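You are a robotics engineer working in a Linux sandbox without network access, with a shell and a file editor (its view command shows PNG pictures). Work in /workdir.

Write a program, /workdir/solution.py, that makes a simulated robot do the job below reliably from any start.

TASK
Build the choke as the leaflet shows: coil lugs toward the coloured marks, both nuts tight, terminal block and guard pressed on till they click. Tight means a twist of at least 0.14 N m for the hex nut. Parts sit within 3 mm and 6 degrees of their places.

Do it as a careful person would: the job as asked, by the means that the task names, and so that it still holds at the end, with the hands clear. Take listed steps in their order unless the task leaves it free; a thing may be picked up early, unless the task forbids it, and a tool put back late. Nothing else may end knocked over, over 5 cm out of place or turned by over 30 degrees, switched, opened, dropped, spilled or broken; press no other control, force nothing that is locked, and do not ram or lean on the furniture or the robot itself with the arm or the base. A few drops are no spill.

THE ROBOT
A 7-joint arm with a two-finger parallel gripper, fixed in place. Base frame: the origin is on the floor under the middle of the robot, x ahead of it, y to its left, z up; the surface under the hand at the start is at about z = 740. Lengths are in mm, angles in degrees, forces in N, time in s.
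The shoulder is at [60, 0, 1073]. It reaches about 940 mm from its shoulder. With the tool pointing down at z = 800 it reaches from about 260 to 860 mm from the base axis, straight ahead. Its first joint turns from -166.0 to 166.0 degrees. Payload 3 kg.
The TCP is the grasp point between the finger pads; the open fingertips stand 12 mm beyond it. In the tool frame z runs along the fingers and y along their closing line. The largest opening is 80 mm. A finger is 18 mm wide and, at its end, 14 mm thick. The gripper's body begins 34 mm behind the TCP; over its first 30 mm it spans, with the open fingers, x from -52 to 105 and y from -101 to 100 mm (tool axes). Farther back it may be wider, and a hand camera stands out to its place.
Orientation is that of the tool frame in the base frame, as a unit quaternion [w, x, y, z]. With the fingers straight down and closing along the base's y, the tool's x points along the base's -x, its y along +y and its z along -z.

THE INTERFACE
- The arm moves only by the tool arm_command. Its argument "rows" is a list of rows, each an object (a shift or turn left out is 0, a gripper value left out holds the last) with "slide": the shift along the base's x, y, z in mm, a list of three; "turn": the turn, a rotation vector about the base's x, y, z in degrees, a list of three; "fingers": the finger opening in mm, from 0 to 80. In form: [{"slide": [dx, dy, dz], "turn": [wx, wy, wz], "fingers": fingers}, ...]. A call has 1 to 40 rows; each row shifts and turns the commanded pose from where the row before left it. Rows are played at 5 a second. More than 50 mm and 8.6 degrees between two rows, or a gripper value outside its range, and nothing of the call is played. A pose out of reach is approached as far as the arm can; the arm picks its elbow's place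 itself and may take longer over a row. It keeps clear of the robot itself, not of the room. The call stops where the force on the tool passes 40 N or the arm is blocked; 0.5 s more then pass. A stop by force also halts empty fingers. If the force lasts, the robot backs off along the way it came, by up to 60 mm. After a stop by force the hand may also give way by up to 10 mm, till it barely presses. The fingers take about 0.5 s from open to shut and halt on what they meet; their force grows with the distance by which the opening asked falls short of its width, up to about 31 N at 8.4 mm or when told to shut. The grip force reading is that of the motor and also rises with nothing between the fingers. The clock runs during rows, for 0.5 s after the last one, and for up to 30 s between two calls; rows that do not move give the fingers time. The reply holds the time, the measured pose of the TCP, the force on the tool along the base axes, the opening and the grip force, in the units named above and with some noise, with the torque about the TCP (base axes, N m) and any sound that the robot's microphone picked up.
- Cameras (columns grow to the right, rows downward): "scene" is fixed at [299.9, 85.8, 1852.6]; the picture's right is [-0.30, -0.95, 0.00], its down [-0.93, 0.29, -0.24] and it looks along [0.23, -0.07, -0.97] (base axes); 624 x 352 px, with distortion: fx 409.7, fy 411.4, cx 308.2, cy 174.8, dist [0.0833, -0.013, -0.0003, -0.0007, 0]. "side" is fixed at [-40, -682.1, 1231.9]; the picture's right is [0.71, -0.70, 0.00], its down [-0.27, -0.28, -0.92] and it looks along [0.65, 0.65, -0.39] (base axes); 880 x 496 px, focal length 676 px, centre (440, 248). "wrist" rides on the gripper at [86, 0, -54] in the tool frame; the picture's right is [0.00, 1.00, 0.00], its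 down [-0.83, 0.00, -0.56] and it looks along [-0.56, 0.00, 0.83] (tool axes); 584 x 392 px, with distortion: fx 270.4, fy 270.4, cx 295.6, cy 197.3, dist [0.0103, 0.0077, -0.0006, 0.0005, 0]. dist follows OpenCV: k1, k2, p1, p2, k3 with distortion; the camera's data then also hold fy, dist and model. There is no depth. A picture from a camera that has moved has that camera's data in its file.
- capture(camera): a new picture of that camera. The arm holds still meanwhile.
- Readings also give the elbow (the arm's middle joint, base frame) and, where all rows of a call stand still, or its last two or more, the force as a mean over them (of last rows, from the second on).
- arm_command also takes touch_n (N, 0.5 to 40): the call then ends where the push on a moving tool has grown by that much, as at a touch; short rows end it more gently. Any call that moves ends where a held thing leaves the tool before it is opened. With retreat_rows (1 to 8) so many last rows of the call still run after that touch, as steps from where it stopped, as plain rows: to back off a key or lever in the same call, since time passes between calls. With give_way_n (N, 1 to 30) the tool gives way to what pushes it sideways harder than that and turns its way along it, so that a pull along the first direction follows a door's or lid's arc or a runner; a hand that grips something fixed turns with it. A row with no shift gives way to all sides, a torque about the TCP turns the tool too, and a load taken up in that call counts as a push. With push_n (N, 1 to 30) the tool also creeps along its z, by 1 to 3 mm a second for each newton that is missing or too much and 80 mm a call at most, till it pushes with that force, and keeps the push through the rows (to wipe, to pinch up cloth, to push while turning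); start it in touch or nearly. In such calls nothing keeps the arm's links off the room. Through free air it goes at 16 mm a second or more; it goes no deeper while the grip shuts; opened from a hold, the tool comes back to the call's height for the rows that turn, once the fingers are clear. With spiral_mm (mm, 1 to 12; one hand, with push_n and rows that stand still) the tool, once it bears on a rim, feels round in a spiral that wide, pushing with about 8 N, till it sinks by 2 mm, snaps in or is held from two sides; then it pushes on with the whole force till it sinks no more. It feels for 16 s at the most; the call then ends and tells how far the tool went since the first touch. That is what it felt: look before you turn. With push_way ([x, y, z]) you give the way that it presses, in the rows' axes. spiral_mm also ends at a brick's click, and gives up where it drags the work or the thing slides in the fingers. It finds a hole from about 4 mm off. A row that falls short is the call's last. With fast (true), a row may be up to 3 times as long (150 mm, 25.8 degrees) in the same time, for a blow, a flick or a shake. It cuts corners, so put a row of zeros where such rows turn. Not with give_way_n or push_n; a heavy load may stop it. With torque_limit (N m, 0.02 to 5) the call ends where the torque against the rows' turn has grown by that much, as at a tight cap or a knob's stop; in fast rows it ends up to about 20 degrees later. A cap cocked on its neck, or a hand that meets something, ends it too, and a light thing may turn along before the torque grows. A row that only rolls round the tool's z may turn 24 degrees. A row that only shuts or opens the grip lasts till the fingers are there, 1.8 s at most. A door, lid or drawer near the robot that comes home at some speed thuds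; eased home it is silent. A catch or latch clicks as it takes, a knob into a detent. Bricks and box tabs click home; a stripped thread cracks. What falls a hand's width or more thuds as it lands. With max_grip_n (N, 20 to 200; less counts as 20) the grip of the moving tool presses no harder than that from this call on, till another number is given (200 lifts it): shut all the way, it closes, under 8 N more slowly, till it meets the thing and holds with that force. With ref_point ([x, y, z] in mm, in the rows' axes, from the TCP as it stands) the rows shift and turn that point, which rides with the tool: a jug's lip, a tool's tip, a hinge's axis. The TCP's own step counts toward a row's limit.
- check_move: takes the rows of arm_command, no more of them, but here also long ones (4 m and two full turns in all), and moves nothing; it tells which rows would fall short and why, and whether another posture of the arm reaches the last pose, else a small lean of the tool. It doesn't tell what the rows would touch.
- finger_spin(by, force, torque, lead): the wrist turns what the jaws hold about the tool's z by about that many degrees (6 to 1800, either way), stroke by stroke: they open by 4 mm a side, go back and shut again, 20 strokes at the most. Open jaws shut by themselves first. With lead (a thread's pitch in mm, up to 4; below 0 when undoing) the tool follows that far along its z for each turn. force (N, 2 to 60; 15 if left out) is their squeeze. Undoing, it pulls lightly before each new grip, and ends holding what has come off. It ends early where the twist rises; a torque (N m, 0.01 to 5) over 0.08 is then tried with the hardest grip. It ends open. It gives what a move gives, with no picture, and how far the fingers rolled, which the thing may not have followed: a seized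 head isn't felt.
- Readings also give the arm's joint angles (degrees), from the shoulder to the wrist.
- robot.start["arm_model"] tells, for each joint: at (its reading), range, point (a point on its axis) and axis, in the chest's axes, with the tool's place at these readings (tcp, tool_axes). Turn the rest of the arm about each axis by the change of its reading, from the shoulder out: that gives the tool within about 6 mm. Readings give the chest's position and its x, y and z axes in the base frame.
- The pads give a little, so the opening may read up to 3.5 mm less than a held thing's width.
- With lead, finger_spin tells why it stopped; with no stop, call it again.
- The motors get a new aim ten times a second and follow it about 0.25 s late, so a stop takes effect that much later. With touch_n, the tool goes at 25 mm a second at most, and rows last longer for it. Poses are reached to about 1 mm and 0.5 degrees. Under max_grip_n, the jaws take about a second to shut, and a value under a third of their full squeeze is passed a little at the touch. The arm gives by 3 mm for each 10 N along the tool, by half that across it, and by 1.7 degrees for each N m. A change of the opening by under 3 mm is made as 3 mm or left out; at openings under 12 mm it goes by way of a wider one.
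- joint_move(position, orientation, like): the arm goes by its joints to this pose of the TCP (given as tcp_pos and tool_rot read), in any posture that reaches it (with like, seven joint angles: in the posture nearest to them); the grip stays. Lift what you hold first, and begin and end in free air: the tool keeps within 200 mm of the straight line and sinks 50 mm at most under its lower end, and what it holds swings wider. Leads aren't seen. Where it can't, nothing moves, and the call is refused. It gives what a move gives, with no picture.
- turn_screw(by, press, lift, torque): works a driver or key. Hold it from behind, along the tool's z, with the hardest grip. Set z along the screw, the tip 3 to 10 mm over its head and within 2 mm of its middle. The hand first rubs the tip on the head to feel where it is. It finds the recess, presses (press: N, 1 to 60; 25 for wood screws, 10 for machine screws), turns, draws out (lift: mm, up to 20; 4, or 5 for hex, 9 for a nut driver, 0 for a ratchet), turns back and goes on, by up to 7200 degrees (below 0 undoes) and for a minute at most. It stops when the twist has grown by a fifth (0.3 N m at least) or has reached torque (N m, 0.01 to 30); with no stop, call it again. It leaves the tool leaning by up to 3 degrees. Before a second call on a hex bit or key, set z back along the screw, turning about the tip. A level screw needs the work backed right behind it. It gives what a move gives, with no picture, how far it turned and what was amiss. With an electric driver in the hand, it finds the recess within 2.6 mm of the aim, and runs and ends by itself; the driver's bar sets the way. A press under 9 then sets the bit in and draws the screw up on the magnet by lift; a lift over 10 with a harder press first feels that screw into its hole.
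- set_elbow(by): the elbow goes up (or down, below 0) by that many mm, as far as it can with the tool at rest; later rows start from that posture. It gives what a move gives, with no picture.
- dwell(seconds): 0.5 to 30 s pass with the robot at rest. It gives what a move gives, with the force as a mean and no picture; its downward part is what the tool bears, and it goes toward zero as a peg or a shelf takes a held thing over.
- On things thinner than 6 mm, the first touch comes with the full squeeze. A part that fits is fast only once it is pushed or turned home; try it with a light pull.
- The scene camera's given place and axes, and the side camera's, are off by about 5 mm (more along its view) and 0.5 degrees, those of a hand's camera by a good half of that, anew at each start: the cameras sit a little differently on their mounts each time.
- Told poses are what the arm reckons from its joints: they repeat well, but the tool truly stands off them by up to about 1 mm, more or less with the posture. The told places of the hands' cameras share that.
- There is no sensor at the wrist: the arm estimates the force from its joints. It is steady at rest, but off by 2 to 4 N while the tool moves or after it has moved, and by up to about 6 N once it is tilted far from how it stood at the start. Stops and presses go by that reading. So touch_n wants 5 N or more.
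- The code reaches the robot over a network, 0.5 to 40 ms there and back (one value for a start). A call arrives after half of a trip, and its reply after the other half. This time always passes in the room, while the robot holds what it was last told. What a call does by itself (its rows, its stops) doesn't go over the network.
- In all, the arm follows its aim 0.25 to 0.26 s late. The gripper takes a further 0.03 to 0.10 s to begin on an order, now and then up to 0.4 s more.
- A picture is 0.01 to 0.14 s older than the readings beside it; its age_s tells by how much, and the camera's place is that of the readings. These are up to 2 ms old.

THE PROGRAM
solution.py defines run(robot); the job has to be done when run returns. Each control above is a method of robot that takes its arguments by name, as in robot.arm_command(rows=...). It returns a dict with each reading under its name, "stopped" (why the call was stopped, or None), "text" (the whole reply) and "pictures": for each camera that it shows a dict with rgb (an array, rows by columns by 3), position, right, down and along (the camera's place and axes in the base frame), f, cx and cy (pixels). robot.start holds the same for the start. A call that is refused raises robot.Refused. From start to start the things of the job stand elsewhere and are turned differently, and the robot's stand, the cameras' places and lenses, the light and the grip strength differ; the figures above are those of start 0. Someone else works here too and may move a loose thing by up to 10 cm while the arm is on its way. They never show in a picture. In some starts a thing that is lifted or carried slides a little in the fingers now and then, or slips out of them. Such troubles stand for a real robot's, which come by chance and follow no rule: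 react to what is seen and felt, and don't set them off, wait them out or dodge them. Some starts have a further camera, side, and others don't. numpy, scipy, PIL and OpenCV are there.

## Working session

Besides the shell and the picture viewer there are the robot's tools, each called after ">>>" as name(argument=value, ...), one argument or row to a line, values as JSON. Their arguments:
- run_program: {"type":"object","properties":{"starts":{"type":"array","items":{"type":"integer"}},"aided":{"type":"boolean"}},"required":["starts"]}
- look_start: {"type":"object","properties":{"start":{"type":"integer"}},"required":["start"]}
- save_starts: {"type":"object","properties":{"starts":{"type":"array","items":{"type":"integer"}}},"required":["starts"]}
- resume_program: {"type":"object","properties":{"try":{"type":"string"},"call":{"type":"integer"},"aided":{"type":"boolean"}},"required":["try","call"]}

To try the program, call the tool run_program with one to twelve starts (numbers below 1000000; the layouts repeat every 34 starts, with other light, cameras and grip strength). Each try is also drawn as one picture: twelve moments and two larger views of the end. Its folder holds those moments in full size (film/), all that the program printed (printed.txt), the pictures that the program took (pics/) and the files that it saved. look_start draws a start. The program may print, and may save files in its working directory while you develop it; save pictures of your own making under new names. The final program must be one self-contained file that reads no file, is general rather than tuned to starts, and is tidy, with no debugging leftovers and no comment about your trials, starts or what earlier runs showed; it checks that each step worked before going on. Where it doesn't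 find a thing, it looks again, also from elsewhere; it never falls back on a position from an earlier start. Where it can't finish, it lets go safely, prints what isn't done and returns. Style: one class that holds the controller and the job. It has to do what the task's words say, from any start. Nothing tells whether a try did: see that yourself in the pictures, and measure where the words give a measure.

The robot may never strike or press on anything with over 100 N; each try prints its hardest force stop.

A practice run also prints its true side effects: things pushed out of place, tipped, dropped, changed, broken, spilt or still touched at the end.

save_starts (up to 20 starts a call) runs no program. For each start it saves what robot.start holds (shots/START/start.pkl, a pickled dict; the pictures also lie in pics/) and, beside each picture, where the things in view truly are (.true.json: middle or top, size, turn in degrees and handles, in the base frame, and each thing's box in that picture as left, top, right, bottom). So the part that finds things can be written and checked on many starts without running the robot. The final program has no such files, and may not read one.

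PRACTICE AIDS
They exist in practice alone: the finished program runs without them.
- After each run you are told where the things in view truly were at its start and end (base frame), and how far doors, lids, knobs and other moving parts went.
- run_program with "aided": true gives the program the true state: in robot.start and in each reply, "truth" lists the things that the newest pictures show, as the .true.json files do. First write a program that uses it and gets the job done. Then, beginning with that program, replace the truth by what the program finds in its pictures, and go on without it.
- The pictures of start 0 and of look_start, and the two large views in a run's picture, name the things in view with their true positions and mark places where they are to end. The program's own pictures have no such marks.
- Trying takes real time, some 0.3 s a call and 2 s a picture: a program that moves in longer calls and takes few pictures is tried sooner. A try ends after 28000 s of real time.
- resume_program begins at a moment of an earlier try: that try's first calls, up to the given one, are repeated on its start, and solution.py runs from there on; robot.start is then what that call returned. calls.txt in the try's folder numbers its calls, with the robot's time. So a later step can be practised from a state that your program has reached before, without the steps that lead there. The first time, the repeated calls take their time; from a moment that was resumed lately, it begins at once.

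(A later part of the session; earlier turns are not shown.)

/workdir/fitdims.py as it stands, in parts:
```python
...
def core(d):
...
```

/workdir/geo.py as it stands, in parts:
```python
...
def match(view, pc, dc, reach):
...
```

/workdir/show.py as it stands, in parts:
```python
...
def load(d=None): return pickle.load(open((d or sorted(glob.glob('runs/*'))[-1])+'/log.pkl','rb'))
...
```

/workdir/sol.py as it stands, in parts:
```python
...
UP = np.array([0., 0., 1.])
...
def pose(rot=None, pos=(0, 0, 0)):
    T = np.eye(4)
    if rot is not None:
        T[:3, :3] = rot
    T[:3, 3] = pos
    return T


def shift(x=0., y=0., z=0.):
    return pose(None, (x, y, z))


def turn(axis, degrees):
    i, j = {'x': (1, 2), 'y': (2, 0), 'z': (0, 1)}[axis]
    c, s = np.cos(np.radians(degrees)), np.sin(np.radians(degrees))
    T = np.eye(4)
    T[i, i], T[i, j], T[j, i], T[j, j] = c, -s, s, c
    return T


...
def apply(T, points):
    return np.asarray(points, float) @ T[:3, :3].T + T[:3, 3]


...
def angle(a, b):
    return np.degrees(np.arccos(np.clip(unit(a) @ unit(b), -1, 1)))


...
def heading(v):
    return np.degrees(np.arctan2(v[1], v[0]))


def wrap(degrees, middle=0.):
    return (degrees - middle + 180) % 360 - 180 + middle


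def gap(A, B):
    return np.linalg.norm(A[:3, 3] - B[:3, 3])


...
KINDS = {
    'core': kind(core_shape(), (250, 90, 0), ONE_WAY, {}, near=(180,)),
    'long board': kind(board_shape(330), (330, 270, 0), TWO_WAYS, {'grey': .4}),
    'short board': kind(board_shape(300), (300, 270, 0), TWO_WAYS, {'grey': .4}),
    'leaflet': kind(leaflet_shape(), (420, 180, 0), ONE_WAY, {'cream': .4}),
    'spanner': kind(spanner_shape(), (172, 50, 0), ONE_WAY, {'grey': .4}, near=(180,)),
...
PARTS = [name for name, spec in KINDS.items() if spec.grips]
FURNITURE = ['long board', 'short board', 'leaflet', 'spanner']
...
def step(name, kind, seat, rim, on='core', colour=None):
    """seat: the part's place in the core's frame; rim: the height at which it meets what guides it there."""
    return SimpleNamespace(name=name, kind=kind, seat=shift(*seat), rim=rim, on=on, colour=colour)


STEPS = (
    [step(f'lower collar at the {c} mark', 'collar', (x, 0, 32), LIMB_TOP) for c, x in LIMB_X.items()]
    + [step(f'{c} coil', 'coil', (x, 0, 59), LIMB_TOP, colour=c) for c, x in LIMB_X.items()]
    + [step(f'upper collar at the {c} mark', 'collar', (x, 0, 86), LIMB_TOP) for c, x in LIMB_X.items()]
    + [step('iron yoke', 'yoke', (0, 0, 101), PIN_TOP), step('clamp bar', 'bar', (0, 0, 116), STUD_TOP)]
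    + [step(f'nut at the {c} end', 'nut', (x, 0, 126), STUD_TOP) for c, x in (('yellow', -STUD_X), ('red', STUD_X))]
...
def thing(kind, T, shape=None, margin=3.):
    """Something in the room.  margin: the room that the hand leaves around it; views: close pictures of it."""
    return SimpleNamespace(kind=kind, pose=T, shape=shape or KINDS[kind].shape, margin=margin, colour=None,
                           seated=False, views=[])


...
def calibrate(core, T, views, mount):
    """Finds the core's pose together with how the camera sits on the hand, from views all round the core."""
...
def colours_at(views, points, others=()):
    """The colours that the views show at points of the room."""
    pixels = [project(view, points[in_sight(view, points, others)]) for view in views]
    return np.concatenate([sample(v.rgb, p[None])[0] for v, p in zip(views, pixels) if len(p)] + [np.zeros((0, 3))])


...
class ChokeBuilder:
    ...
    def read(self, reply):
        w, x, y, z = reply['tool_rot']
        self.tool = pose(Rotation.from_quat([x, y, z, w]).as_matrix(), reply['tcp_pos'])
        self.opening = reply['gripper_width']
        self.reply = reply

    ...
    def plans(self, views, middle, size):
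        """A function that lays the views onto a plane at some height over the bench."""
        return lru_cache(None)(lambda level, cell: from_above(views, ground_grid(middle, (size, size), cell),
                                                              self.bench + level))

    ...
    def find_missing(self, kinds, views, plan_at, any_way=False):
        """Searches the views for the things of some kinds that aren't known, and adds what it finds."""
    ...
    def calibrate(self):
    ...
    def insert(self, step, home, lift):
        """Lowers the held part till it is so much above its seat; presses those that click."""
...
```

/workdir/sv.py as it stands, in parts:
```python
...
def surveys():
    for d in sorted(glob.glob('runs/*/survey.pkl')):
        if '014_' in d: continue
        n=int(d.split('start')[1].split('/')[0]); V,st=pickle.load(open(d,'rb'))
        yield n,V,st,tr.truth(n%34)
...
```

```bash
cd /workdir && sed -n 481,940p src/f_control.py
```

```text
        for board in self.ground[1:]:
            board.pose = self.measure(board.kind, board.pose, views).pose
        self.find_missing(PARTS, views, self.plans(views, self.core.pose[:3, 3], 1400))
        if any(sum(o.kind == kind for o in self.things) < KINDS[kind].count for kind in PARTS):
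            self.search()

    def calibrate(self):
        middle = apply(self.core.pose, (0, 0, 55))
        views = [self.look_at(middle, distance, roll, pitch, but=self.core) for distance, roll, pitch in
                 ((240, -70, 0), (230, -30, 25), (260, 0, -10), (230, 40, 25), (240, 80, 0))]
        T, mount, share = calibrate(self.core.shape, self.core.pose, views, self.mount)
        self.note('calibrated', untwist(mount), untwist(T), share)
        if share < .3:
            raise RuntimeError('the core is not where it seemed to be')
        self.core.pose, self.mount = T, mount

    def search(self, kind=None):
        """Looks for missing parts: round where one of this kind was last seen, else all over the bench."""
        if kind in self.last_seen:
            middle, size = np.r_[self.last_seen.pop(kind)[:2], self.bench + 10], 600
            views = [self.look_at(middle, 290, roll, 15, but=self.core) for roll in (-60, 0, 60)]
        else:
            middle, size = self.core.pose[:3, 3], 1500
            views = self.sweep()
        self.forget_moved(views)
        self.find_missing(PARTS, views, self.plans(views, middle, size), any_way=kind is not None)

    def inspect(self, part):
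        """Looks closely at a loose part and what is round it.  Gives the part as it is found, or None."""
        views = [self.look_at(part.pose[:3, 3], 160 + part.shape.radius / 2, but=part)]
        self.forget(part)
        gone = self.forget_moved(views)
        plan_at = self.plans(views, part.pose[:3, 3], 240 + 2 * part.shape.radius)
        leads = [self.measure(part.kind, part.pose, views)]
        leads += [o for lie in KINDS[part.kind].lies for o in self.leads(part.kind, lie, views, plan_at, 2)]
        found = max(leads, key=lambda o: o.proof * (.8 if flips_needed(o.kind, upward(o)) else 1))
        self.note('inspect', part.kind, found.colour, untwist(inv(part.pose) @ found.pose), [(o.pose[2, 2], o.proof) for o in leads])
        if found.share > .35 and found.proof > .1:
            found.views = views
            self.things.append(found)
            del self.last_seen[part.kind]
        self.find_missing(gone, views, self.plans(views, part.pose[:3, 3], 600))
        return found if found.views else None

    def look_in_hand(self, view):
        """Measures anew how the held part sits between the fingers."""
        view.blockers = []
        part, expected = self.held, self.tool @ inv(self.grasp)
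        spread = np.abs(np.r_[self.grasp[:3, :3] @ [3, 1, 3], self.grasp[:3, :3] @ [1, 5, 1]]).clip(1, None)
        found = fit(part.shape, expected, [view], (8, 5, 3, 2, 1.5), spread)
        if found.share < .5:
            slides = [self.tool @ shift(x, 0, z) @ turn('y', a) @ inv(self.grasp)
                      for x in (-5, 0, 5) for z in (0, 5) for a in (-16, -8, 0, 8, 16)]
            found = max([found] + [fit(part.shape, T, [view], (8, 5, 3, 2, 1.5), spread) for T in slides],
                        key=lambda f: f.proof)
        self.note('in hand', untwist(inv(expected) @ found.pose), found.share)
        if found.share < .25:
            raise RuntimeError(f'the {part.kind} is not seen in the fingers')
        part.pose, self.grasp = found.pose, inv(found.pose) @ self.tool
        view.blockers = [thing(part.kind, part.pose)]

    # ------------------------------------------------------------ taking and setting down

    def check_hold(self):
        if self.held and self.opening < self.width - 4:
            part, self.held = self.held, None
            part.pose = self.tool @ inv(self.grasp)
            self.forget(part)
            raise RuntimeError(f'the {part.kind} slipped out of the fingers')

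    def take(self, part, g):
        """Takes a part and lifts it.  Tells False, with nothing taken, where a nearer look shows it turned otherwise."""
        standoff = next((d for d in (55, 75) if self.room(part.pose @ g.G @ shift(z=-d), 80) > 3), 100)
        self.travel(part.pose @ g.G @ shift(z=-standoff), 80)
        view = self.snap()
        if self.forget_moved([view]) or fit(part.shape, part.pose, [view], others=self.others(part)).share < .3:
            raise RuntimeError(f'the {part.kind}, or something near it, has been moved')
        part.views = part.views[-2:] + [view]
        found = self.measure(part.kind, part.pose, part.views, but=part)
        change, part.pose = untwist(inv(part.pose) @ found.pose), found.pose
        self.note('before grasp', change, found.share)
        if np.abs(change[:3]).max() > 4 or np.abs(change[3:]).max() > 12:
            return False
        goal = self.above_ground(part.pose @ g.G, g.opening)
        local = apply(inv(goal) @ part.pose, part.shape.frame)
        clear = FINGERTIP + 5 - local[np.abs(local[:, 0]) < 12, 2].min()
        self.follow([self.aim] + self.line(self.aim, goal @ shift(z=-clear - 8), 20), g.opening)
        self.move(goal @ shift(z=-clear), 5)
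        for _ in range(2):
            if self.move(goal, 5, touch_n=TOUCH) or gap(self.tool, goal) < 2:
                break
            self.move(goal @ shift(z=-clear), 8)
        else:
            raise RuntimeError(f'the fingers met something beside the {part.kind}')
        self.set_fingers(0)
        self.note('grip', self.opening, step_between(goal, self.tool))
        if not -3.5 < self.opening - g.width < 2:
            raise RuntimeError(f'the fingers missed the {part.kind}')
        self.held, self.width = part, self.opening
        self.grasp = inv(part.pose) @ self.tool
        self.grasp[:3, 3] += g.G[:3, 1] * (g.G[:3, 1] @ (g.G[:3, 3] - self.grasp[:3, 3]))
        self.grasp[:3, :3] = rotation(swing(self.grasp[:3, 1], g.G[:3, 1])) @ self.grasp[:3, :3]
        self.follow([shift(z=h) @ self.aim for h in (3, 10, 22, 38, 52, 60)])
        return True

    def above_ground(self, T, opening):
        """A pose of the tool, raised so far that the fingers don't touch the ground."""
        return shift(z=max(0, *(o.margin - clearance(fingers(round(opening)), T, o.shape, o.pose)
                                for o in self.ground))) @ T

    def let_go(self):
        self.held.pose = self.tool @ inv(self.grasp)
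        self.held = None
        self.set_fingers(self.opening + 8)

    def set_down(self, release=None, up=None):
        """Sets the held part down on a board, at a planned pose of the tool or else as it hangs now."""
        part = self.held
        if release is None:
            part.pose = self.tool @ inv(self.grasp)
            up = upward(part)
            release = self.plan_set_down(part, self.grasp, self.width + 8, up, up)
            if release is None:
                release = self.plan_set_down(part, self.grasp, self.width + 8, up, self.grasp[:3, :3] @ -UP)
            if release is None:
                raise RuntimeError(f'there is no place to set the {part.kind} down')
        self.travel(shift(z=45) @ release)
        self.move(shift(z=15) @ release, 10)
        self.move(self.above_ground(shift(z=-1.5) @ release, self.width + 8), 3, touch_n=6)
        self.let_go()
        self.move(self.aim @ shift(z=-45), 12)
        lying = pose(rotation(swing(part.pose[:3, :3] @ up, UP)) @ part.pose[:3, :3], part.pose[:3, 3])
        part.pose, part.views = lay_down(part.shape, lying, self.ground), []

    def choose(self, step):
        """The loose part that suits a step best; searches where none is known."""
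        for _ in range(3):
            parts = [o for o in self.loose() if o.kind == step.kind and (o.colour == step.colour or not o.views)]
            parts.sort(key=lambda o: (o.colour != step.colour, gap(o.pose, self.core.pose)))
            if len(parts) > 1 and step.colour is None:
                return next((o for o in parts if self.plan_direct(o, step)), parts[0])
            if parts:
                return parts[0]
            self.search(step.kind)
        raise RuntimeError(f'no {step.kind} is to be found')

    def fetch(self, step):
        """Takes a part for a step, held so that it can go on.  Moves it, or what is in the way, first if need be."""
        for _ in range(8):
            part = self.inspect(self.choose(step))
            for _ in range(2 if part and part.colour == step.colour else 0):
                g = self.plan_direct(part, step)
                self.note('direct', g and (g.width, g.lean, g.opening, g.cost))
                if g is None:
                    self.make_way(part, step)
                    break
                if self.take(part, g):
                    return
        raise RuntimeError(f'no {step.kind} could be taken')

    def make_way(self, part, step):
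        """Moves a part to where, and turns it to how, it can be taken for its step; or moves a neighbour away."""
        near = [o for o in self.loose() if o is not part and clearance(o.shape, o.pose, part.shape, part.pose, 90) < 90]
        near += [o for o in self.loose() if o is not part and gap(o.pose, self.core.pose @ step.seat) < 130]
        for other in [part] + sorted(near, key=lambda o: gap(o.pose, part.pose) - o.shape.high[2]):
            purpose = step if other is part else None
            if other is not part:
                other = self.plan_move(other) and self.inspect(other)
            for _ in range(2 if other else 0):
                g = self.plan_move(other, purpose)
                self.note('move', other.kind, g and (g.width, g.lean, g.opening, g.up, polar(self.arm, g.release)))
                if g is None:
                    break
                if self.take(other, g):
                    self.set_down(g.release @ inv(g.G) @ self.grasp, g.up)
                    return
        raise RuntimeError(f'the {part.kind} lies so that the hand cannot take it')

    # ------------------------------------------------------------ putting on

    def line_up(self, step, hover):
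        """Looks past the held part from either side at what it goes onto, and gives the part's place."""
        views = []
        for side in (-1, 1):
            for back, aside in ((45, 65) if step.kind == 'bar' else (-30, 50), (0, 50), (-30, 25), (0, 0)):
                T = shift(*hover[:2, :2] @ (back, side * aside), 0) @ hover
                if self.reaches([T])[0] > 2 and self.room(T, self.opening, carrying=True) > 9:
                    break
            self.move(T) if views else self.travel(T)
            views.append(self.snap())
            self.look_in_hand(views[-1])
        under = next((s for s in STEPS if s.kind == step.on), None)
        guide = self.built[under.name] if under else self.core
        found = fit(guide.shape, guide.pose, views, spread=(10, 10, .7, .15, .15, 3), others=self.others(guide))
        self.note('guide', untwist(inv(guide.pose) @ found.pose), found.share)
        if found.share < .25:
            self.find_core_again()
            raise RuntimeError(f'the {step.on} was not where it had been')
        return found.pose @ (shift(z=step.seat[2, 3] - under.seat[2, 3]) if under else step.seat)

    def find_core_again(self):
        """Measures the core's place anew, from higher up; what is built on it goes with it."""
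        views = [self.look_at(self.core.pose[:3, 3], 330, roll, 15, but=self.core) for roll in (-50, 50)]
        known, self.things = self.things, []
        leads = self.leads('core', np.eye(4), views, self.plans(views, self.core.pose[:3, 3], 640), 2)
        self.things = known
        if leads:
            moved = max(leads, key=lambda o: o.rank).pose @ inv(self.core.pose)
            for o in [self.core, *self.built.values()]:
                o.pose = moved @ o.pose

    def put_on(self, step):
        """Brings the held part to its place on the core and lets it go there."""
        part = self.held
        to_rim = step.rim - step.seat[2, 3] + KINDS[step.kind].half[2]
        over = max(STUD_TOP - step.rim + 18, 22)
        _, S, _ = self.way_for_held(step)
        seat = self.line_up(step, shift(z=to_rim + over) @ self.core.pose @ step.seat @ S @ self.grasp)
        seat = seat @ min(KINDS[step.kind].alike, key=lambda A: np.abs(seat @ A - part.pose)[:3, :3].sum())
        self.move(shift(z=to_rim + over) @ seat @ self.grasp)
        self.move(shift(z=to_rim + 6) @ seat @ self.grasp, 12)
        self.look_in_hand(self.snap())
        lift = THREAD_START if step.kind == 'nut' else self.way_for_held(step)[2]
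        home = seat @ self.grasp
        self.settle(shift(z=to_rim + 2) @ home)
        self.insert(step, home, lift)
        self.let_go()
        part.pose, part.seated, part.margin = seat, True, .3
        self.built[step.name] = part

    def way_for_held(self, step):
        way = self.way_on(step, self.grasp, self.width + 8)
        if way is None:
            self.set_down()
            raise RuntimeError(f'the {step.kind} was not held so that it could go on')
        return way

    def insert(self, step, home, lift):
        """Lowers the held part till it is so much above its seat; presses those that click."""
        home_too = lift == 0 or step.kind == 'nut'
        self.rise(home[2, 3] + lift - 2 * home_too - self.tool[2, 3], 3, touch_n=TOUCH)
        self.clicked = self.heard_click()
        self.note('insert', step.name, step_between(home, self.tool), 'lift', lift, self.reply['ft_force'])
        if self.tool[2, 3] - home[2, 3] - lift > 3 and home_too:
            self.follow([self.aim] * 3, push_n=TOUCH, spiral_mm=2.5)
            self.aim = self.tool
            self.clicked |= self.heard_click()
            self.note('spiral', step_between(home, self.tool), self.reply['text'].split('chest axes')[1][50:])
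        if self.tool[2, 3] - home[2, 3] - lift > 3:
            raise RuntimeError(f'the {step.kind} caught on its way down')
        for force in (28, 36) if step.on != 'core' else ():
            if not self.clicked:
                self.rise(-16, 2, touch_n=force)
                self.clicked = self.heard_click()
                self.note('press', force, step_between(home, self.tool), self.reply['ft_force'], self.reply.get('heard'))
                self.move(shift(z=.5) @ home, 4)

    def heard_click(self):
        return any(sound in str(self.reply.get('heard')) for sound in ('snap', 'click'))

    def check_seated(self, step):
        """Draws the hand back and looks whether the part is on its seat.  Presses it down if it stands high."""
        part = self.built[step.name]
        for attempt in range(3):
            self.follow([self.aim] + self.line(self.aim, shift(z=max(70, self.bench + STUD_TOP + 40 - self.aim[2, 3]))
                                               @ self.aim, 20), self.opening)
            self.set_fingers(80)
            views = [self.snap()]
            if attempt:
                views.append(self.look_at(part.pose[:3, 3], 200, but=self.core))
            heights = np.arange(0, step.rim - step.seat[2, 3] + 2 * KINDS[step.kind].half[2], 4)
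            fits = [fit(part.shape, shift(z=h) @ part.pose, views, spread=(.3, .3, 5, 3, 3, 1), others=self.others(part))
                    for h in heights]
            found = fits[0] if fits[0].share > .55 else max(fits, key=lambda f: f.share * (f.proof > 0))
            height, tilt = found.pose[2, 3] - part.pose[2, 3], angle(found.pose[:3, 2], part.pose[:3, 2])
            self.note('seated', untwist(inv(part.pose) @ found.pose), found.share, fits[0].share)
            if found.share > .3 and height < 2.5 and tilt < 5 and (step.on == 'core' or self.clicked or attempt == 2):
                return
            if found.share > .3 and (attempt or step.on != 'core'):
                self.press_down(step, found.pose)
        self.forget(part)
        raise RuntimeError(f'the {step.name} is not on its seat')

    def press_down(self, step, T):
        """Presses with the fingertips on top of a part that is at pose T, on its way to its seat."""
        opening = {'collar': 28, 'coil': 28}.get(step.kind, 0)
        top = apply(T, (0, 0, self.built[step.name].shape.high[2] * np.sign(T[2, 2])))
        poses = [pose((self.core.pose @ turn('z', a) @ DOWN)[:3, :3], top + FINGERTIP * UP) for a in (0, 180)]
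        rest = self.others(self.built[step.name])
        for touch, spare in zip(poses, self.reaches(poses)):
            if spare > 3 and self.room(touch, opening, things=rest) > 0:
                self.travel(shift(z=60) @ touch, opening)
                self.move(shift(z=6) @ touch)
                depth = T[2, 3] - self.built[step.name].pose[2, 3] + (0 if step.on == 'core' else 14)
                self.move(shift(z=-depth - 2) @ touch, 2, touch_n=12 if step.on == 'core' else 34)
                self.clicked |= self.heard_click()
                return

    # ------------------------------------------------------------ the nuts

    def see_nut(self, step, anew=False):
        """Measures the nut on its stud, between the open fingers.  Gives its height over its seat."""
        nut, view = self.built[step.name], self.snap()
        seat = pose(self.core.pose[:3, :3], (*nut.pose[:2, 3], self.core.pose[2, 3] + step.seat[2, 3]))
        spread = (.7, .7, 10, 1, 1, 30)
        found = fit(nut.shape, seat @ shift(z=nut.pose[2, 3] - seat[2, 3])
                    @ turn('z', heading(nut.pose[:3, 0]) - heading(seat[:3, 0])), [view], spread=spread)
        if anew or found.share < .55:
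            found = max((fit(nut.shape, seat @ shift(z=h) @ turn('z', a), [view], spread=spread)
                         for h in range(0, 19, 2) for a in (0, 20, 40)), key=lambda f: f.share)
        self.note('nut', untwist(inv(self.core.pose @ step.seat) @ found.pose), found.share)
        if found.share < .35:
            raise RuntimeError('the nut is not seen on its stud')
        nut.pose = found.pose
        return found.pose[2, 3] - seat[2, 3]

    def at_nut(self, nut, roll):
        """The tool's pose round a nut on its stud, for a roll of the wrist."""
        place = nut.pose[:3, 3] + 8 * UP
        return shift(*place) @ turn('z', heading(place - self.arm.points[0]) + roll) @ DOWN

    def roll_by(self, degrees):
        """Rolls the hand about the tool's axis; above 0 is the way that tightens."""
        count = int(abs(degrees) / 23) + 1
        return self.follow([self.aim @ turn('z', degrees * k / count) for k in range(1, count + 1)])

    def go_to_nut(self, step):
        """Brings the open fingers round a nut on its stud.  Gives its height over its seat."""
        nut = self.built[step.name]
        if gap(self.tool, nut.pose) > 22:
            T = self.at_nut(nut, np.clip(polar(self.arm, self.aim)[3], -40, 130))
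            self.travel(shift(z=35) @ T, 26)
            self.move(shift(z=max(0, self.core.pose[2, 3] + STUD_TOP + 3 - T[2, 3])) @ T, 6, touch_n=TOUCH)
        self.set_fingers(26)
        return self.see_nut(step, anew=True)

    def grip_nut(self, nut):
        """Winds the wrist back and grips a nut by its flats.  Gives the degrees that the wrist can then turn."""
        low, high = self.arm.range[6] + (14, -14)
        joint = self.reply['joint angles'][6]
        back = joint - low
        back -= (heading(self.aim[:3, 0]) + back - heading(nut.pose[:3, 0])) % 60
        self.roll_by(-back)
        self.move(self.at_nut(nut, polar(self.arm, self.aim)[3]), 3)
        self.set_fingers(0)
        self.note('grip', self.opening, self.reply['joint angles'][6])
        if not 10 < self.opening < 16:
            raise RuntimeError('the fingers missed the nut on its stud')
        return high - joint + back

    def release_nut(self, step, turned):
        nut = self.built[step.name]
        self.set_fingers(26)
        nut.pose = shift(z=-turned / 360 * THREAD_PITCH) @ nut.pose @ turn('z', -turned)
        return self.see_nut(step)

    def run_down(self, step):
        """Turns a nut down its thread till it is just short of the bar."""
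        height = self.go_to_nut(step)
        for _ in range(18):
            if height < 1.5:
                return
            degrees = min(self.grip_nut(self.built[step.name]), (height - 1) / THREAD_PITCH * 360)
            self.roll_by(degrees)
            height = self.release_nut(step, degrees)
        raise RuntimeError('the nut does not go down its thread')

    def tighten(self, step, stride):
        """Turns a nut till it holds against the jaws and prises them apart.  Gives the greatest twist, in N m."""
        self.go_to_nut(step)
        for _ in range(5):
            most, turned, twist_felt = self.grip_nut(self.built[step.name]), 0, 0.
            least = self.opening
            while turned + stride < most and self.opening < max(least + .9, 13.1):
                self.roll_by(stride)
                turned += stride
                least = min(least, self.opening)
                twist_felt = max(twist_felt, self.reply['wrist_torque'][2])
                self.note('  t', turned, self.opening, self.reply['wrist_torque'][2], self.reply.get('heard'))
            held_back = self.opening >= max(least + .9, 13.1)
            if self.release_nut(step, turned - 12 * held_back) < 2 and held_back:
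                return twist_felt
        raise RuntimeError('the nut does not come tight')

    def fasten(self, step):
        """Runs a nut down.  With both down it tightens them in turn, as one alone would lever the bar up."""
        self.run_down(step)
        nuts = [s for s in STEPS if s.kind == 'nut' and s.name in self.built]
        if len(nuts) == 2:
            for s, stride in zip(nuts[::-1] * 2, (20, 20, 5, 5)):
                if not any(self.tighten(s, stride) > TIGHT or stride > 5 for _ in range(3)):
                    raise RuntimeError(f'the {s.name} is not tight')
                self.rise(40)
        else:
            self.rise(40)

    # ------------------------------------------------------------ the job

    def back_off(self):
        """Draws the hand, and what it holds, clear of whatever it was at."""
        self.aim = self.aim if gap(self.aim, self.tool) < 3 else self.tool
        if not self.held and self.aim[2, 3] < self.bench + STUD_TOP + 30:
            self.set_fingers(self.opening + 8)
            self.move(self.aim @ shift(z=-30), 8)
        self.rise(max(0, self.bench + STUD_TOP + 60 - self.aim[2, 3]), 12)

    def attempt(self, name, action, times=8):
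        """Tries an action till it works, backing off after each setback.  Tells whether it worked."""
        for count in range(times):
            try:
                if count:
                    self.back_off()
                if self.held and count % 3 == 0:
                    self.set_down()
                action()
                return True
            except (RuntimeError, self.robot.Refused) as trouble:
                print(f'{name}: {trouble}')
                self.note('SETBACK', trouble)
        return False

    def do(self, step):
        self.note('STEP', step.name)
        if self.held and (self.held.kind, self.held.colour) != (step.kind, step.colour):
            self.set_down()
        if step.name not in self.built:
            if not self.held:
                self.fetch(step)
            self.put_on(step)
        if step.kind == 'nut':
            self.fasten(step)
        else:
            self.check_seated(step)

    def start_afresh(self):
        self.ground, self.things = self.ground[:1], []
        self.survey()

    def withdraw(self):
        """Leaves nothing in the fingers, and the hand well clear of the work."""
        self.back_off()
        self.rise(max(0, self.bench + 260 - self.aim[2, 3]))

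    def run(self):
        done = 0
        if self.attempt('survey', self.start_afresh, 3):
            while done < len(STEPS) and self.attempt(STEPS[done].name, lambda: self.do(STEPS[done])):
                done += 1
        self.attempt('withdrawing', self.withdraw, 4)
        if done < len(STEPS):
            print('Not done: ' + ', '.join(s.name for s in STEPS[done:]))
        else:
            print('The choke is built.')


def run(robot):
    ChokeBuilder(robot).run()
```

```bash
cd /workdir && cat dev.py mk.py t2.py sv.py show.py tr.py n.sh r2 devsol.py
```

```text
import sys,time,pickle,traceback; sys.path.insert(0,'/workdir')
import sol
from sol import *
np.set_printoptions(suppress=True,precision=2,linewidth=200)
def fmt(w): return f'{w:.2f}' if isinstance(w,float) else str(w).replace('\n',' ')
class Aided(ChokeBuilder):
    def note(self,*w): print(f"{self.reply['clock']:.0f}",*map(fmt,w),file=self.out,flush=True)
    def snap(self):
        v=super().snap(); self.log.append((v,[(o.kind,o.pose.copy(),o is self.held) for o in self.things])); return v
    def survey(self):
        self.ground=[thing('bench',shift(500,0,740),shape=make_shape([prism(rect(0,0,3000,3000),-30,0)],spacing=3000),margin=.6)]
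        import tr,os; os.chdir('/workdir'); T=tr.truth(self.n); os.chdir(self.cwd)
        cols=iter(self.colours)
        for t in T:
            k=t['name'].split()[-1]
            if k=='board': continue
            P=shift(*t['centre'])@turn('z',t['yaw'])@{'core':shift(z=-68),'coil':shift(y=4.5),'bar':shift(z=-3.5),'block':shift(z=-5.5),'nut':turn('z',30)}.get(k,np.eye(4))
            o=thing(k,P,next(cols) if k=='coil' else None); self.things.append(o); o.views=[]
            if k=='core': self.core=o; o.margin=2.
        for c in ((595,282,-30),(575,-335,-1)):
            self.ground.append(thing('board',shift(c[0],c[1],740)@turn('z',c[2]),shape=make_shape([prism(rect(0,0,300,270),-5,8)],spacing=8),margin=.6))
    def choose(self,step):
        for t in self.robot.capture(camera='scene')['truth']:
            k=t['name'].split()[-1]
            if k=='board' or k=='core' or t['centre'][2]>772 or np.hypot(*(np.array(t['centre'][:2])-self.core.pose[:2,3]))<70: continue
            P=shift(*t['centre'])@turn('z',t['yaw'])@{'coil':shift(y=4.5),'bar':shift(z=-3.5),'block':shift(z=-5.5),'nut':turn('z',30)}.get(k,np.eye(4))
            C=[o for o in self.things if o.kind==k and not o.seated]
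            o=min(C,key=lambda o:gap(o.pose,P)) if C else None
            if o and gap(o.pose,P)>8: o.pose=P
        C=[o for o in self.things if o.kind==step.kind and not o.seated and o.colour==step.colour]
        o=min(C,key=lambda o:gap(o.pose,self.core.pose)+1000*(self.plan_direct(o,step) is None))
        o.views=[self.look_at(o.pose[:3,3],190,but=o)]
        R=[fit(o.shape,o.pose@twist(np.array([0,0,0,a,b,0.])),o.views,(8,5,3,2,1.5),others=self.others(o)) for a,b in ((0,0),(10,0),(-10,0),(0,10),(0,-10))]
        T,s=max(R,key=lambda r:r[1]); self.note('look',o.kind,T[:3,3],untwist(inv(o.pose)@T),s); o.pose=T
        return o
def run(robot):
    import os
    b=Aided(robot); b.out=open('notes.txt','w'); b.log=[]; b.n=0; b.cwd=os.getcwd(); b.colours=['yellow','green','red']
    try: b.run()
    except Exception: traceback.print_exc(file=b.out)
    b.out.close(); pickle.dump(b.log,open('log.pkl','wb'))
import glob
open('/workdir/sol.py','w').write(''.join(open(f).read() for f in sorted(glob.glob('/workdir/src/*.py'))))
from sv import *
from functools import lru_cache
OFF={'core':shift(z=-68),'coil':shift(y=4.5),'bar':shift(z=-3.5),'block':shift(z=-5.5),'nut':turn('z',30)}
class R: pass
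class B(ChokeBuilder):
    def note(self,*w):
        if len(sys.argv)>2 and w[1] in sys.argv[2].split(','): print('   ',*w)
ims=[]
for n,V,st,T in surveys():
    if str(n) not in sys.argv[1].split(',') and sys.argv[1]!='all': continue
    r=R(); r.start=st; b=B(r); t0=time.time()
    plan=lru_cache(None)(lambda h,c: from_above(V,ground_grid((450,0),(1000,1700),c),740+h))
    b.find('core',V,plan,1)
    if not b.things: print(n,'no core'); continue
    b.core=b.things[0]
    b.core.pose,b.mount,sh=calibrate(b.core.shape,b.core.pose,V,b.mount)
    g=ground_grid(b.core.pose[:3,3],(1350,1350),2); plan=lru_cache(None)(lambda h,c: from_above(V,ground_grid(b.core.pose[:3,3],(1350,1350),c),740+h))
    for k in list(KINDS)[1:]:
        b.find(k,V,plan,KINDS[k].count)
        if k=='short board': b.grey=np.median(np.concatenate([colours_at(V,apply(o.pose,o.shape.inner)) for o in b.ground[1:]]),0)
    msg=[]
    for t in T:
        k=t['name'].split()[-1]
        if k=='board': continue
        P=shift(*t['centre'])@turn('z',t['yaw'])@OFF.get(k,np.eye(4))
        C=[o for o in b.things if o.kind==k and gap(o.pose,P)<12]
        if not C: msg.append(f"MISS {k} {t['centre']} tilt {t['tilt']}"); continue
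        o=C[0]; o.ok=1
        tilt=min(angle((o.pose@S)[:3,2],UP) for S in KINDS[k].alike)
        yaw=min(abs(wrap(heading((o.pose@S)[:3,0])-heading(P[:3,0]))) for S in KINDS[k].alike)
        if abs(tilt-t['tilt'])>6 or gap(o.pose,P)>5 or (yaw>6 and t['tilt']<60): msg.append(f"{k} d={gap(o.pose,P):.0f} tilt {tilt:.0f}/{t['tilt']} yaw {yaw:.0f}")
    msg+=[f'FALSE {o.kind} {o.pose[:3,3]} {o.rank:.2f}' for o in b.things if KINDS[o.kind].grips and not hasattr(o,'ok')]
    print(n,f'{time.time()-t0:.1f}s',b.grey,[o.colour for o in b.things if o.colour],[f'{o.kind} {o.rank:.2f}' for o in b.ground[1:]+b.things if not KINDS[o.kind].grips],'min rank',min(round(o.rank,2) for o in b.things if hasattr(o,'ok')));print('   ',msg)
    for o in b.things:
        if o.kind=='leaflet' and 'leaflet' in sys.argv[-1]:
            print([ (lambda f:(round(f.share,2),untwist(inv(o.pose)@f.pose).round(1)))(fit(o.shape,o.pose@turn('x',a),V,(6,4,3,2,1.5),(30,30,.1,10,.1,5),b.others(o))) for a in (-6,-3,0,3,6)])
    m=plan(8,2); im=m.colours[:,:,::-1].clip(0,255).astype(np.uint8).copy()
    for o in b.ground[1:]+b.things:
        for p in ((apply(o.pose,o.shape.points)[:,:2]-g.corner)/g.cell).round().astype(int):
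            if (p>=0).all() and (p<g.counts).all(): im[p[1],p[0]]=(255,255,0)
    ims.append(im[::-1])
sheet(ims[:6],3)
if ims[6:]: sheet(ims[6:],3,'b')
from show import *
import tr,time,os
np.set_printoptions(suppress=True,precision=2,linewidth=200)
def surveys():
    for d in sorted(glob.glob('runs/*/survey.pkl')):
        if '014_' in d: continue
        n=int(d.split('start')[1].split('/')[0]); V,st=pickle.load(open(d,'rb'))
        yield n,V,st,tr.truth(n%34)
def one(n): return next(s for s in surveys() if s[0]==n)
import sys,pickle,glob
from sol import *
def load(d=None): return pickle.load(open((d or sorted(glob.glob('runs/*'))[-1])+'/log.pkl','rb'))
def draw(v,items,s=1.5,crop=None,lines=True):
    im=cv2.resize(v.rgb[::-1,::-1,::-1],None,fx=s,fy=s,interpolation=cv2.INTER_CUBIC)
    O=[thing(k,T) for k,T,*_ in items if k in KINDS]; keep=v.blockers; v.blockers=[]
    for o in O if lines else []:
        P,_=seen_edges(v,o.shape,o.pose,[q for q in O if q is not o])
        if len(P):
            for p in ((v.size-.5-project(v,apply(o.pose,P)))*s-.5).round().astype(int): im[p[1]:p[1]+2,p[0]:p[0]+2]=(255,255,0)
    v.blockers=keep
    return im
def sheet(ims,cols=2,name='a'):
    ims=list(ims)
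    while len(ims)%cols: ims.append(ims[0]*0)
    cv2.imwrite(f'v/{name}.png',np.vstack([np.hstack(ims[i:i+cols]) for i in range(0,len(ims),cols)]))
if __name__=='__main__':
    a=sys.argv[1:]; d=a.pop(0) if a and a[0].startswith('runs') else None
    L=load(d)
    if not a: print([(i,[k for k,T,h in t if h]) for i,(v,t) in enumerate(L) if any(h for k,T,h in t)],len(L))
    else: sheet([draw(*L[int(i)][:2],s=1.5 if len(a)<5 else 1) for i in a],2 if len(a)<5 else 3)
import json,glob,numpy as np
def truth(i):
    out=[]
    for f in sorted(glob.glob(f'shots/{i}/pics/*.true.json')):
        for t in json.load(open(f))['things']:
            if not any(o['name']==t['name'] and o['centre']==t['centre'] for o in out): out.append(t)
    return out
#!/bin/bash
d=$(ls -d /workdir/runs/*|tail -${2:-1}|head -1); grep -E "${1:-.}" $d/notes.txt | cut -c1-${W:-220}
#!/usr/bin/env python3
import sys,re
for l in sys.stdin: print(re.sub(r'np\.float\d+\(([^)]*)\)',r'\1',re.sub(r'(\d\.\d\d)\d+',r'\1',l)),end='')
import sys; sys.path.insert(0,'/workdir')
from dev import run
```

```bash
cd /workdir && cat > dev.py <<'EOF'
import sys,time,pickle,traceback,copy; sys.path.insert(0,'/workdir')
import sol
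from sol import *
np.set_printoptions(suppress=True,precision=2,linewidth=250)
def fmt(w):
    if isinstance(w,(float,np.floating)): return f'{w:.2f}'
    if isinstance(w,(tuple,list)): return '('+' '.join(map(fmt,w))+')'
    return str(w).replace('\n',' ')
class Dev(ChokeBuilder):
    def note(self,*w): print(f"{self.reply['clock']:.0f}",f'c{self.robot.n}',f'v{len(self.log)-1}',f'cpu{time.process_time()-self.t0:.0f}',*map(fmt,w),file=self.out,flush=True)
    def note_stop(self,ended):
        if not ended: self.note('stop',self.reply['stopped'],self.tool[:3,3],self.reply['ft_force'],self.reply['joint angles'])
        if self.reply.get('heard'): self.note('heard',self.reply['heard'])
    def snap(self):
        v=super().snap(); w=copy.copy(v); w.blockers=[]; w.rgb=cv2.imencode('.png',v.rgb)[1]
        self.log.append((w,[(o.kind,o.pose.copy(),o is self.held) for o in self.ground[1:]+self.things])); return v
    def do(self,step):
        self.states[(step.name,self.robot.n)]=self.state(); super().do(step)
    def state(self):
        def bare(o): return dict(kind=o.kind,pose=o.pose.copy(),colour=o.colour,seated=o.seated,margin=o.margin,name=next((n for n,b in self.built.items() if b is o),None),held=o is self.held)
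        return dict(ground=[bare(o) for o in self.ground[1:]],things=[bare(o) for o in self.things],aim=self.aim,mount=self.mount,grey=self.grey,grasp=self.grasp,width=self.width)
    def restore(self,s):
        def full(d):
            o=thing(d['kind'],d['pose'],margin=d['margin']); o.colour=d['colour']; o.seated=d['seated']
            if d['name']: self.built[d['name']]=o
            if d['held']: self.held=o
            if d['kind']=='core': self.core=o
            return o
        self.ground=self.ground[:1]+[full(d) for d in s['ground']]; self.things=[full(d) for d in s['things']]
        self.built={st.name:self.built[st.name] for st in STEPS if st.name in self.built}
        self.aim,self.mount,self.grey,self.grasp,self.width=(s[k] for k in('aim','mount','grey','grasp','width'))
class Count:
    def __init__(s,r): s.r=r; s.n=0; s.start=r.start; s.Refused=r.Refused
    def __getattr__(s,k):
        f=getattr(s.r,k)
        def g(**kw): s.n+=1; return f(**kw)
        return g
def run(robot,resume=None,last=None):
    b=Dev(Count(robot)); b.out=open('notes.txt','w'); b.log=[]; b.states={}; b.t0=time.process_time()
    if resume:
        d,call=resume; key,s=next((k,s) for k,s in pickle.load(open(f'/workdir/runs/{d}/states.pkl','rb')).items() if k[1]==call)
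        b.restore(s); b.robot.n=call; b.start_afresh=lambda:None
        first=[st.name for st in STEPS].index(key[0]); do=b.do
        b.do=lambda st: do(st) if STEPS.index(st)>=first else None
    if last is not None:
        do2=b.do; b.do=lambda st: do2(st) if [q.name for q in STEPS].index(st.name)<=last else None
    try: b.run()
    except Exception: traceback.print_exc(file=b.out); print('CRASH')
    b.note('END'); b.out.close(); pickle.dump(b.log,open('log.pkl','wb')); pickle.dump(b.states,open('states.pkl','wb'))
EOF
sed -i 's/STEPS.index(st)>=first/[q.name for q in STEPS].index(st.name)>=first/' dev.py
cat > mk.py <<'EOF'
import glob,re
s=''.join(open(f).read() for f in sorted(glob.glob('/workdir/src/*.py')))
open('/workdir/sol.py','w').write(s)
open('/workdir/final.py','w').write(''.join(l for l in s.splitlines(True) if not re.match(r'\s*self\.note',l)))
compile(open('/workdir/final.py').read(),'final','exec')
EOF
python mk.py && sed -i "s/^def load(d=None): .*/def load(d=None):\n    L=pickle.load(open((d or sorted(glob.glob('runs\/*'))[-1])+'\/log.pkl','rb'))\n    for v,_ in L:\n        if v.rgb.ndim<3: v.rgb=cv2.imdecode(v.rgb,1)\n    return L/" show.py && head -8 show.py
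cat > t2.py <<'EOF'
from sv import *
OFF={'core':shift(z=-68),'coil':shift(y=4.5),'bar':shift(z=-3.5),'block':shift(z=-5.5),'nut':turn('z',30)}
class R: pass
class B(ChokeBuilder):
    def note(self,*w):
        if len(sys.argv)>2 and w[1] in sys.argv[2].split(','): print('   ',*w)
for n,V,st,T in surveys():
    if str(n) not in sys.argv[1].split(',') and sys.argv[1]!='all': continue
    r=R(); r.start=st; b=B(r); t0=time.time()
    single=[]
    for v in V[:5]:
        b.things=[]; b.find_missing(['core'],[v],b.plans([v],apply(v.camera,(0,-100,345)),900))
        t=next(t for t in T if t['name'].endswith('core')); P=shift(*t['centre'])@turn('z',t['yaw'])@OFF['core']
        single.append(f'{gap(b.things[0].pose,P):.0f}/{b.things[0].proof:.2f}' if b.things else '-')
    t1=time.time(); b.things=[thing('core',P)]; b.core=b.things[0]
    b.core.pose,b.mount,sh=calibrate(b.core.shape,b.core.pose,V,b.mount)
    plan=b.plans(V,b.core.pose[:3,3],1400)
    b.find_missing(FURNITURE[:2],V,plan)
    b.grey=np.median(np.concatenate([colours_at(V,apply(o.pose,o.shape.inner)) for o in b.ground[1:]]),0)
    b.find_missing(FURNITURE[2:]+PARTS,V,plan)
    msg=[]
    for t in T:
        k=t['name'].split()[-1]
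        if k in('board','core'): continue
        P=shift(*t['centre'])@turn('z',t['yaw'])@OFF.get(k,np.eye(4))
        C=[o for o in b.things if o.kind==k and gap(o.pose,P)<12]
        if not C: msg.append(f"MISS {k} {t['centre']} tilt {t['tilt']}"); continue
        o=C[0]; o.ok=1
        tilt=min(angle((o.pose@S)[:3,2],UP) for S in KINDS[k].alike)
        yaw=min(abs(wrap(heading((o.pose@S)[:3,0])-heading(P[:3,0]))) for S in KINDS[k].alike)
        if abs(tilt-t['tilt'])>6 or gap(o.pose,P)>5 or (yaw>6 and t['tilt']<60): msg.append(f"{k} d={gap(o.pose,P):.0f} tilt {tilt:.0f}/{t['tilt']} yaw {yaw:.0f}")
    msg+=[f'FALSE {o.kind} {o.pose[:3,3]} {o.rank:.2f}' for o in b.things if KINDS[o.kind].grips and not hasattr(o,'ok')]
    print(n,f'{t1-t0:.1f} {time.time()-t1:.1f}s',single,[o.colour for o in b.things if o.colour],[f'{o.kind} {o.proof:.2f}' for o in b.ground[1:]+b.things[1:] if not KINDS[o.kind].grips],'min proof',min(round(o.proof,2) for o in b.things if hasattr(o,'ok')));print('   ',msg)
    pickle.dump([(o.kind,o.pose,o.colour,o.margin) for o in b.ground[1:]+b.things],open(f'v/world{n}.pkl','wb'))
EOF
python t2.py all 2>&1 | ./r2
```

```text
import sys,pickle,glob
from sol import *
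def load(d=None):
    L=pickle.load(open((d or sorted(glob.glob('runs/*'))[-1])+'/log.pkl','rb'))
    for v,_ in L:
        if v.rgb.ndim<3: v.rgb=cv2.imdecode(v.rgb,1)
    return L
def draw(v,items,s=1.5,crop=None,lines=True):
1 3.3 7.3s ['-', '2/0.35', '0/0.27', '-', '-'] ['red', 'yellow', 'green'] ['long board 0.96', 'short board 1.07', 'leaflet 0.71', 'spanner 0.35'] min proof 0.41
    []
13 3.3 5.9s ['-', '7/0.25', '7/0.23', '-', '-'] ['red'] ['long board 0.95', 'short board 0.42', 'spanner 0.37'] min proof 0.51
    ['collar d=5 tilt 1/0 yaw 0', 'collar d=5 tilt 0/0 yaw 0', 'MISS coil [368.0, 828.0, 763.0] tilt 0', 'MISS collar [74.0, 783.0, 744.0] tilt 0', 'MISS coil [231.0, 765.0, 771.0] tilt 0', 'MISS collar [390.0, 738.0, 744.0] tilt 0', 'MISS yoke [646.0, 407.0, 759.0] tilt 0', 'bar d=6 tilt 3/0 yaw 1', 'MISS block [678.0, 71.0, 759.0] tilt 11', 'FALSE coil [674.72  63.41 761.69] 0.46', 'FALSE yoke [-62.08 580.62 747.23] 0.68']
14 2.9 6.6s ['6/0.16', '6/0.43', '6/0.45', '6/0.21', '-'] ['green', 'yellow', 'red'] ['long board 0.71', 'short board 0.71', 'leaflet 0.69', 'spanner 0.34'] min proof 0.31
    ['yoke d=2 tilt 84/12 yaw 0']
22 3.4 6.5s ['-', '3/0.19', '3/0.32', '3/0.43', '-'] ['red', 'yellow', 'green'] ['long board 0.80', 'short board 0.95', 'leaflet 0.61', 'spanner 0.34'] min proof 0.58
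    ['MISS collar [472.0, 750.0, 744.0] tilt 0', 'coil d=5 tilt 12/14 yaw 1']
25 3.2 6.7s ['-', '7/0.31', '4/0.41', '3/0.31', '-'] ['red', 'yellow', 'green'] ['long board 0.81', 'short board 0.45', 'leaflet 0.71', 'spanner 0.52'] min proof 0.55
    ['nut d=3 tilt 19/0 yaw 20']
26 3.0 6.9s ['-', '-', '1/0.36', '2/0.35', '-'] ['green', 'yellow', 'red'] ['long board 1.02', 'short board 1.13', 'leaflet 0.58', 'spanner 0.45'] min proof 0.45
    ['nut d=3 tilt 4/0 yaw 7']
28 3.1 7.2s ['-', '2/0.30', '3/0.34', '5/0.23', '-'] ['yellow', 'green', 'red'] ['long board 1.31', 'short board 1.24', 'leaflet 0.54', 'spanner 0.56'] min proof 0.7
    ['MISS collar [615.0, 638.0, 744.0] tilt 0']
29 3.2 7.7s ['-', '2/0.40', '2/0.35', '4/0.26', '-'] ['green', 'red', 'yellow'] ['long board 1.70', 'short board 1.75', 'leaflet 0.69', 'spanner 0.51'] min proof 0.26
    ['coil d=3 tilt 14/0 yaw 179', 'collar d=3 tilt 7/0 yaw 88']
30 3.1 6.7s ['-', '5/0.31', '4/0.46', '4/0.39', '-'] ['green', 'red', 'yellow'] ['long board 0.85', 'short board 1.04', 'leaflet 0.68', 'spanner 0.24'] min proof 0.74
    []
32 2.6 6.4s ['4/0.12', '4/0.26', '5/0.32', '7/0.29', '-'] ['red', 'green', 'yellow'] ['long board 1.14', 'short board 1.27', 'leaflet 0.46', 'spanner 0.33'] min proof 0.75
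    []
4 3.4 6.3s ['-', '4/0.15', '4/0.26', '-', '-'] ['red', 'green'] ['long board 0.87', 'short board 0.43', 'spanner 0.21'] min proof 0.31
    ['collar d=8 tilt 17/0 yaw 89', 'MISS coil [524.0, 604.0, 763.0] tilt 0', 'MISS bar [803.0, 213.0, 755.0] tilt 0', 'nut d=3 tilt 3/0 yaw 12', 'MISS nut [835.0, 306.0, 746.0] tilt 0', 'MISS block [754.0, -61.0, 758.0] tilt 8', 'FALSE bar [624.8    0.2  740.85] 0.67', 'FALSE nut [415.37 558.74 754.39] 0.78']
8 3.2 6.3s ['2/0.14', '2/0.41', '5/0.47', '8/0.35', '-'] ['yellow', 'green', 'red'] ['long board 0.78', 'short board 1.12', 'leaflet 0.61', 'spanner 0.40'] min proof 0.34
    ['collar d=2 tilt 5/0 yaw 88']
```

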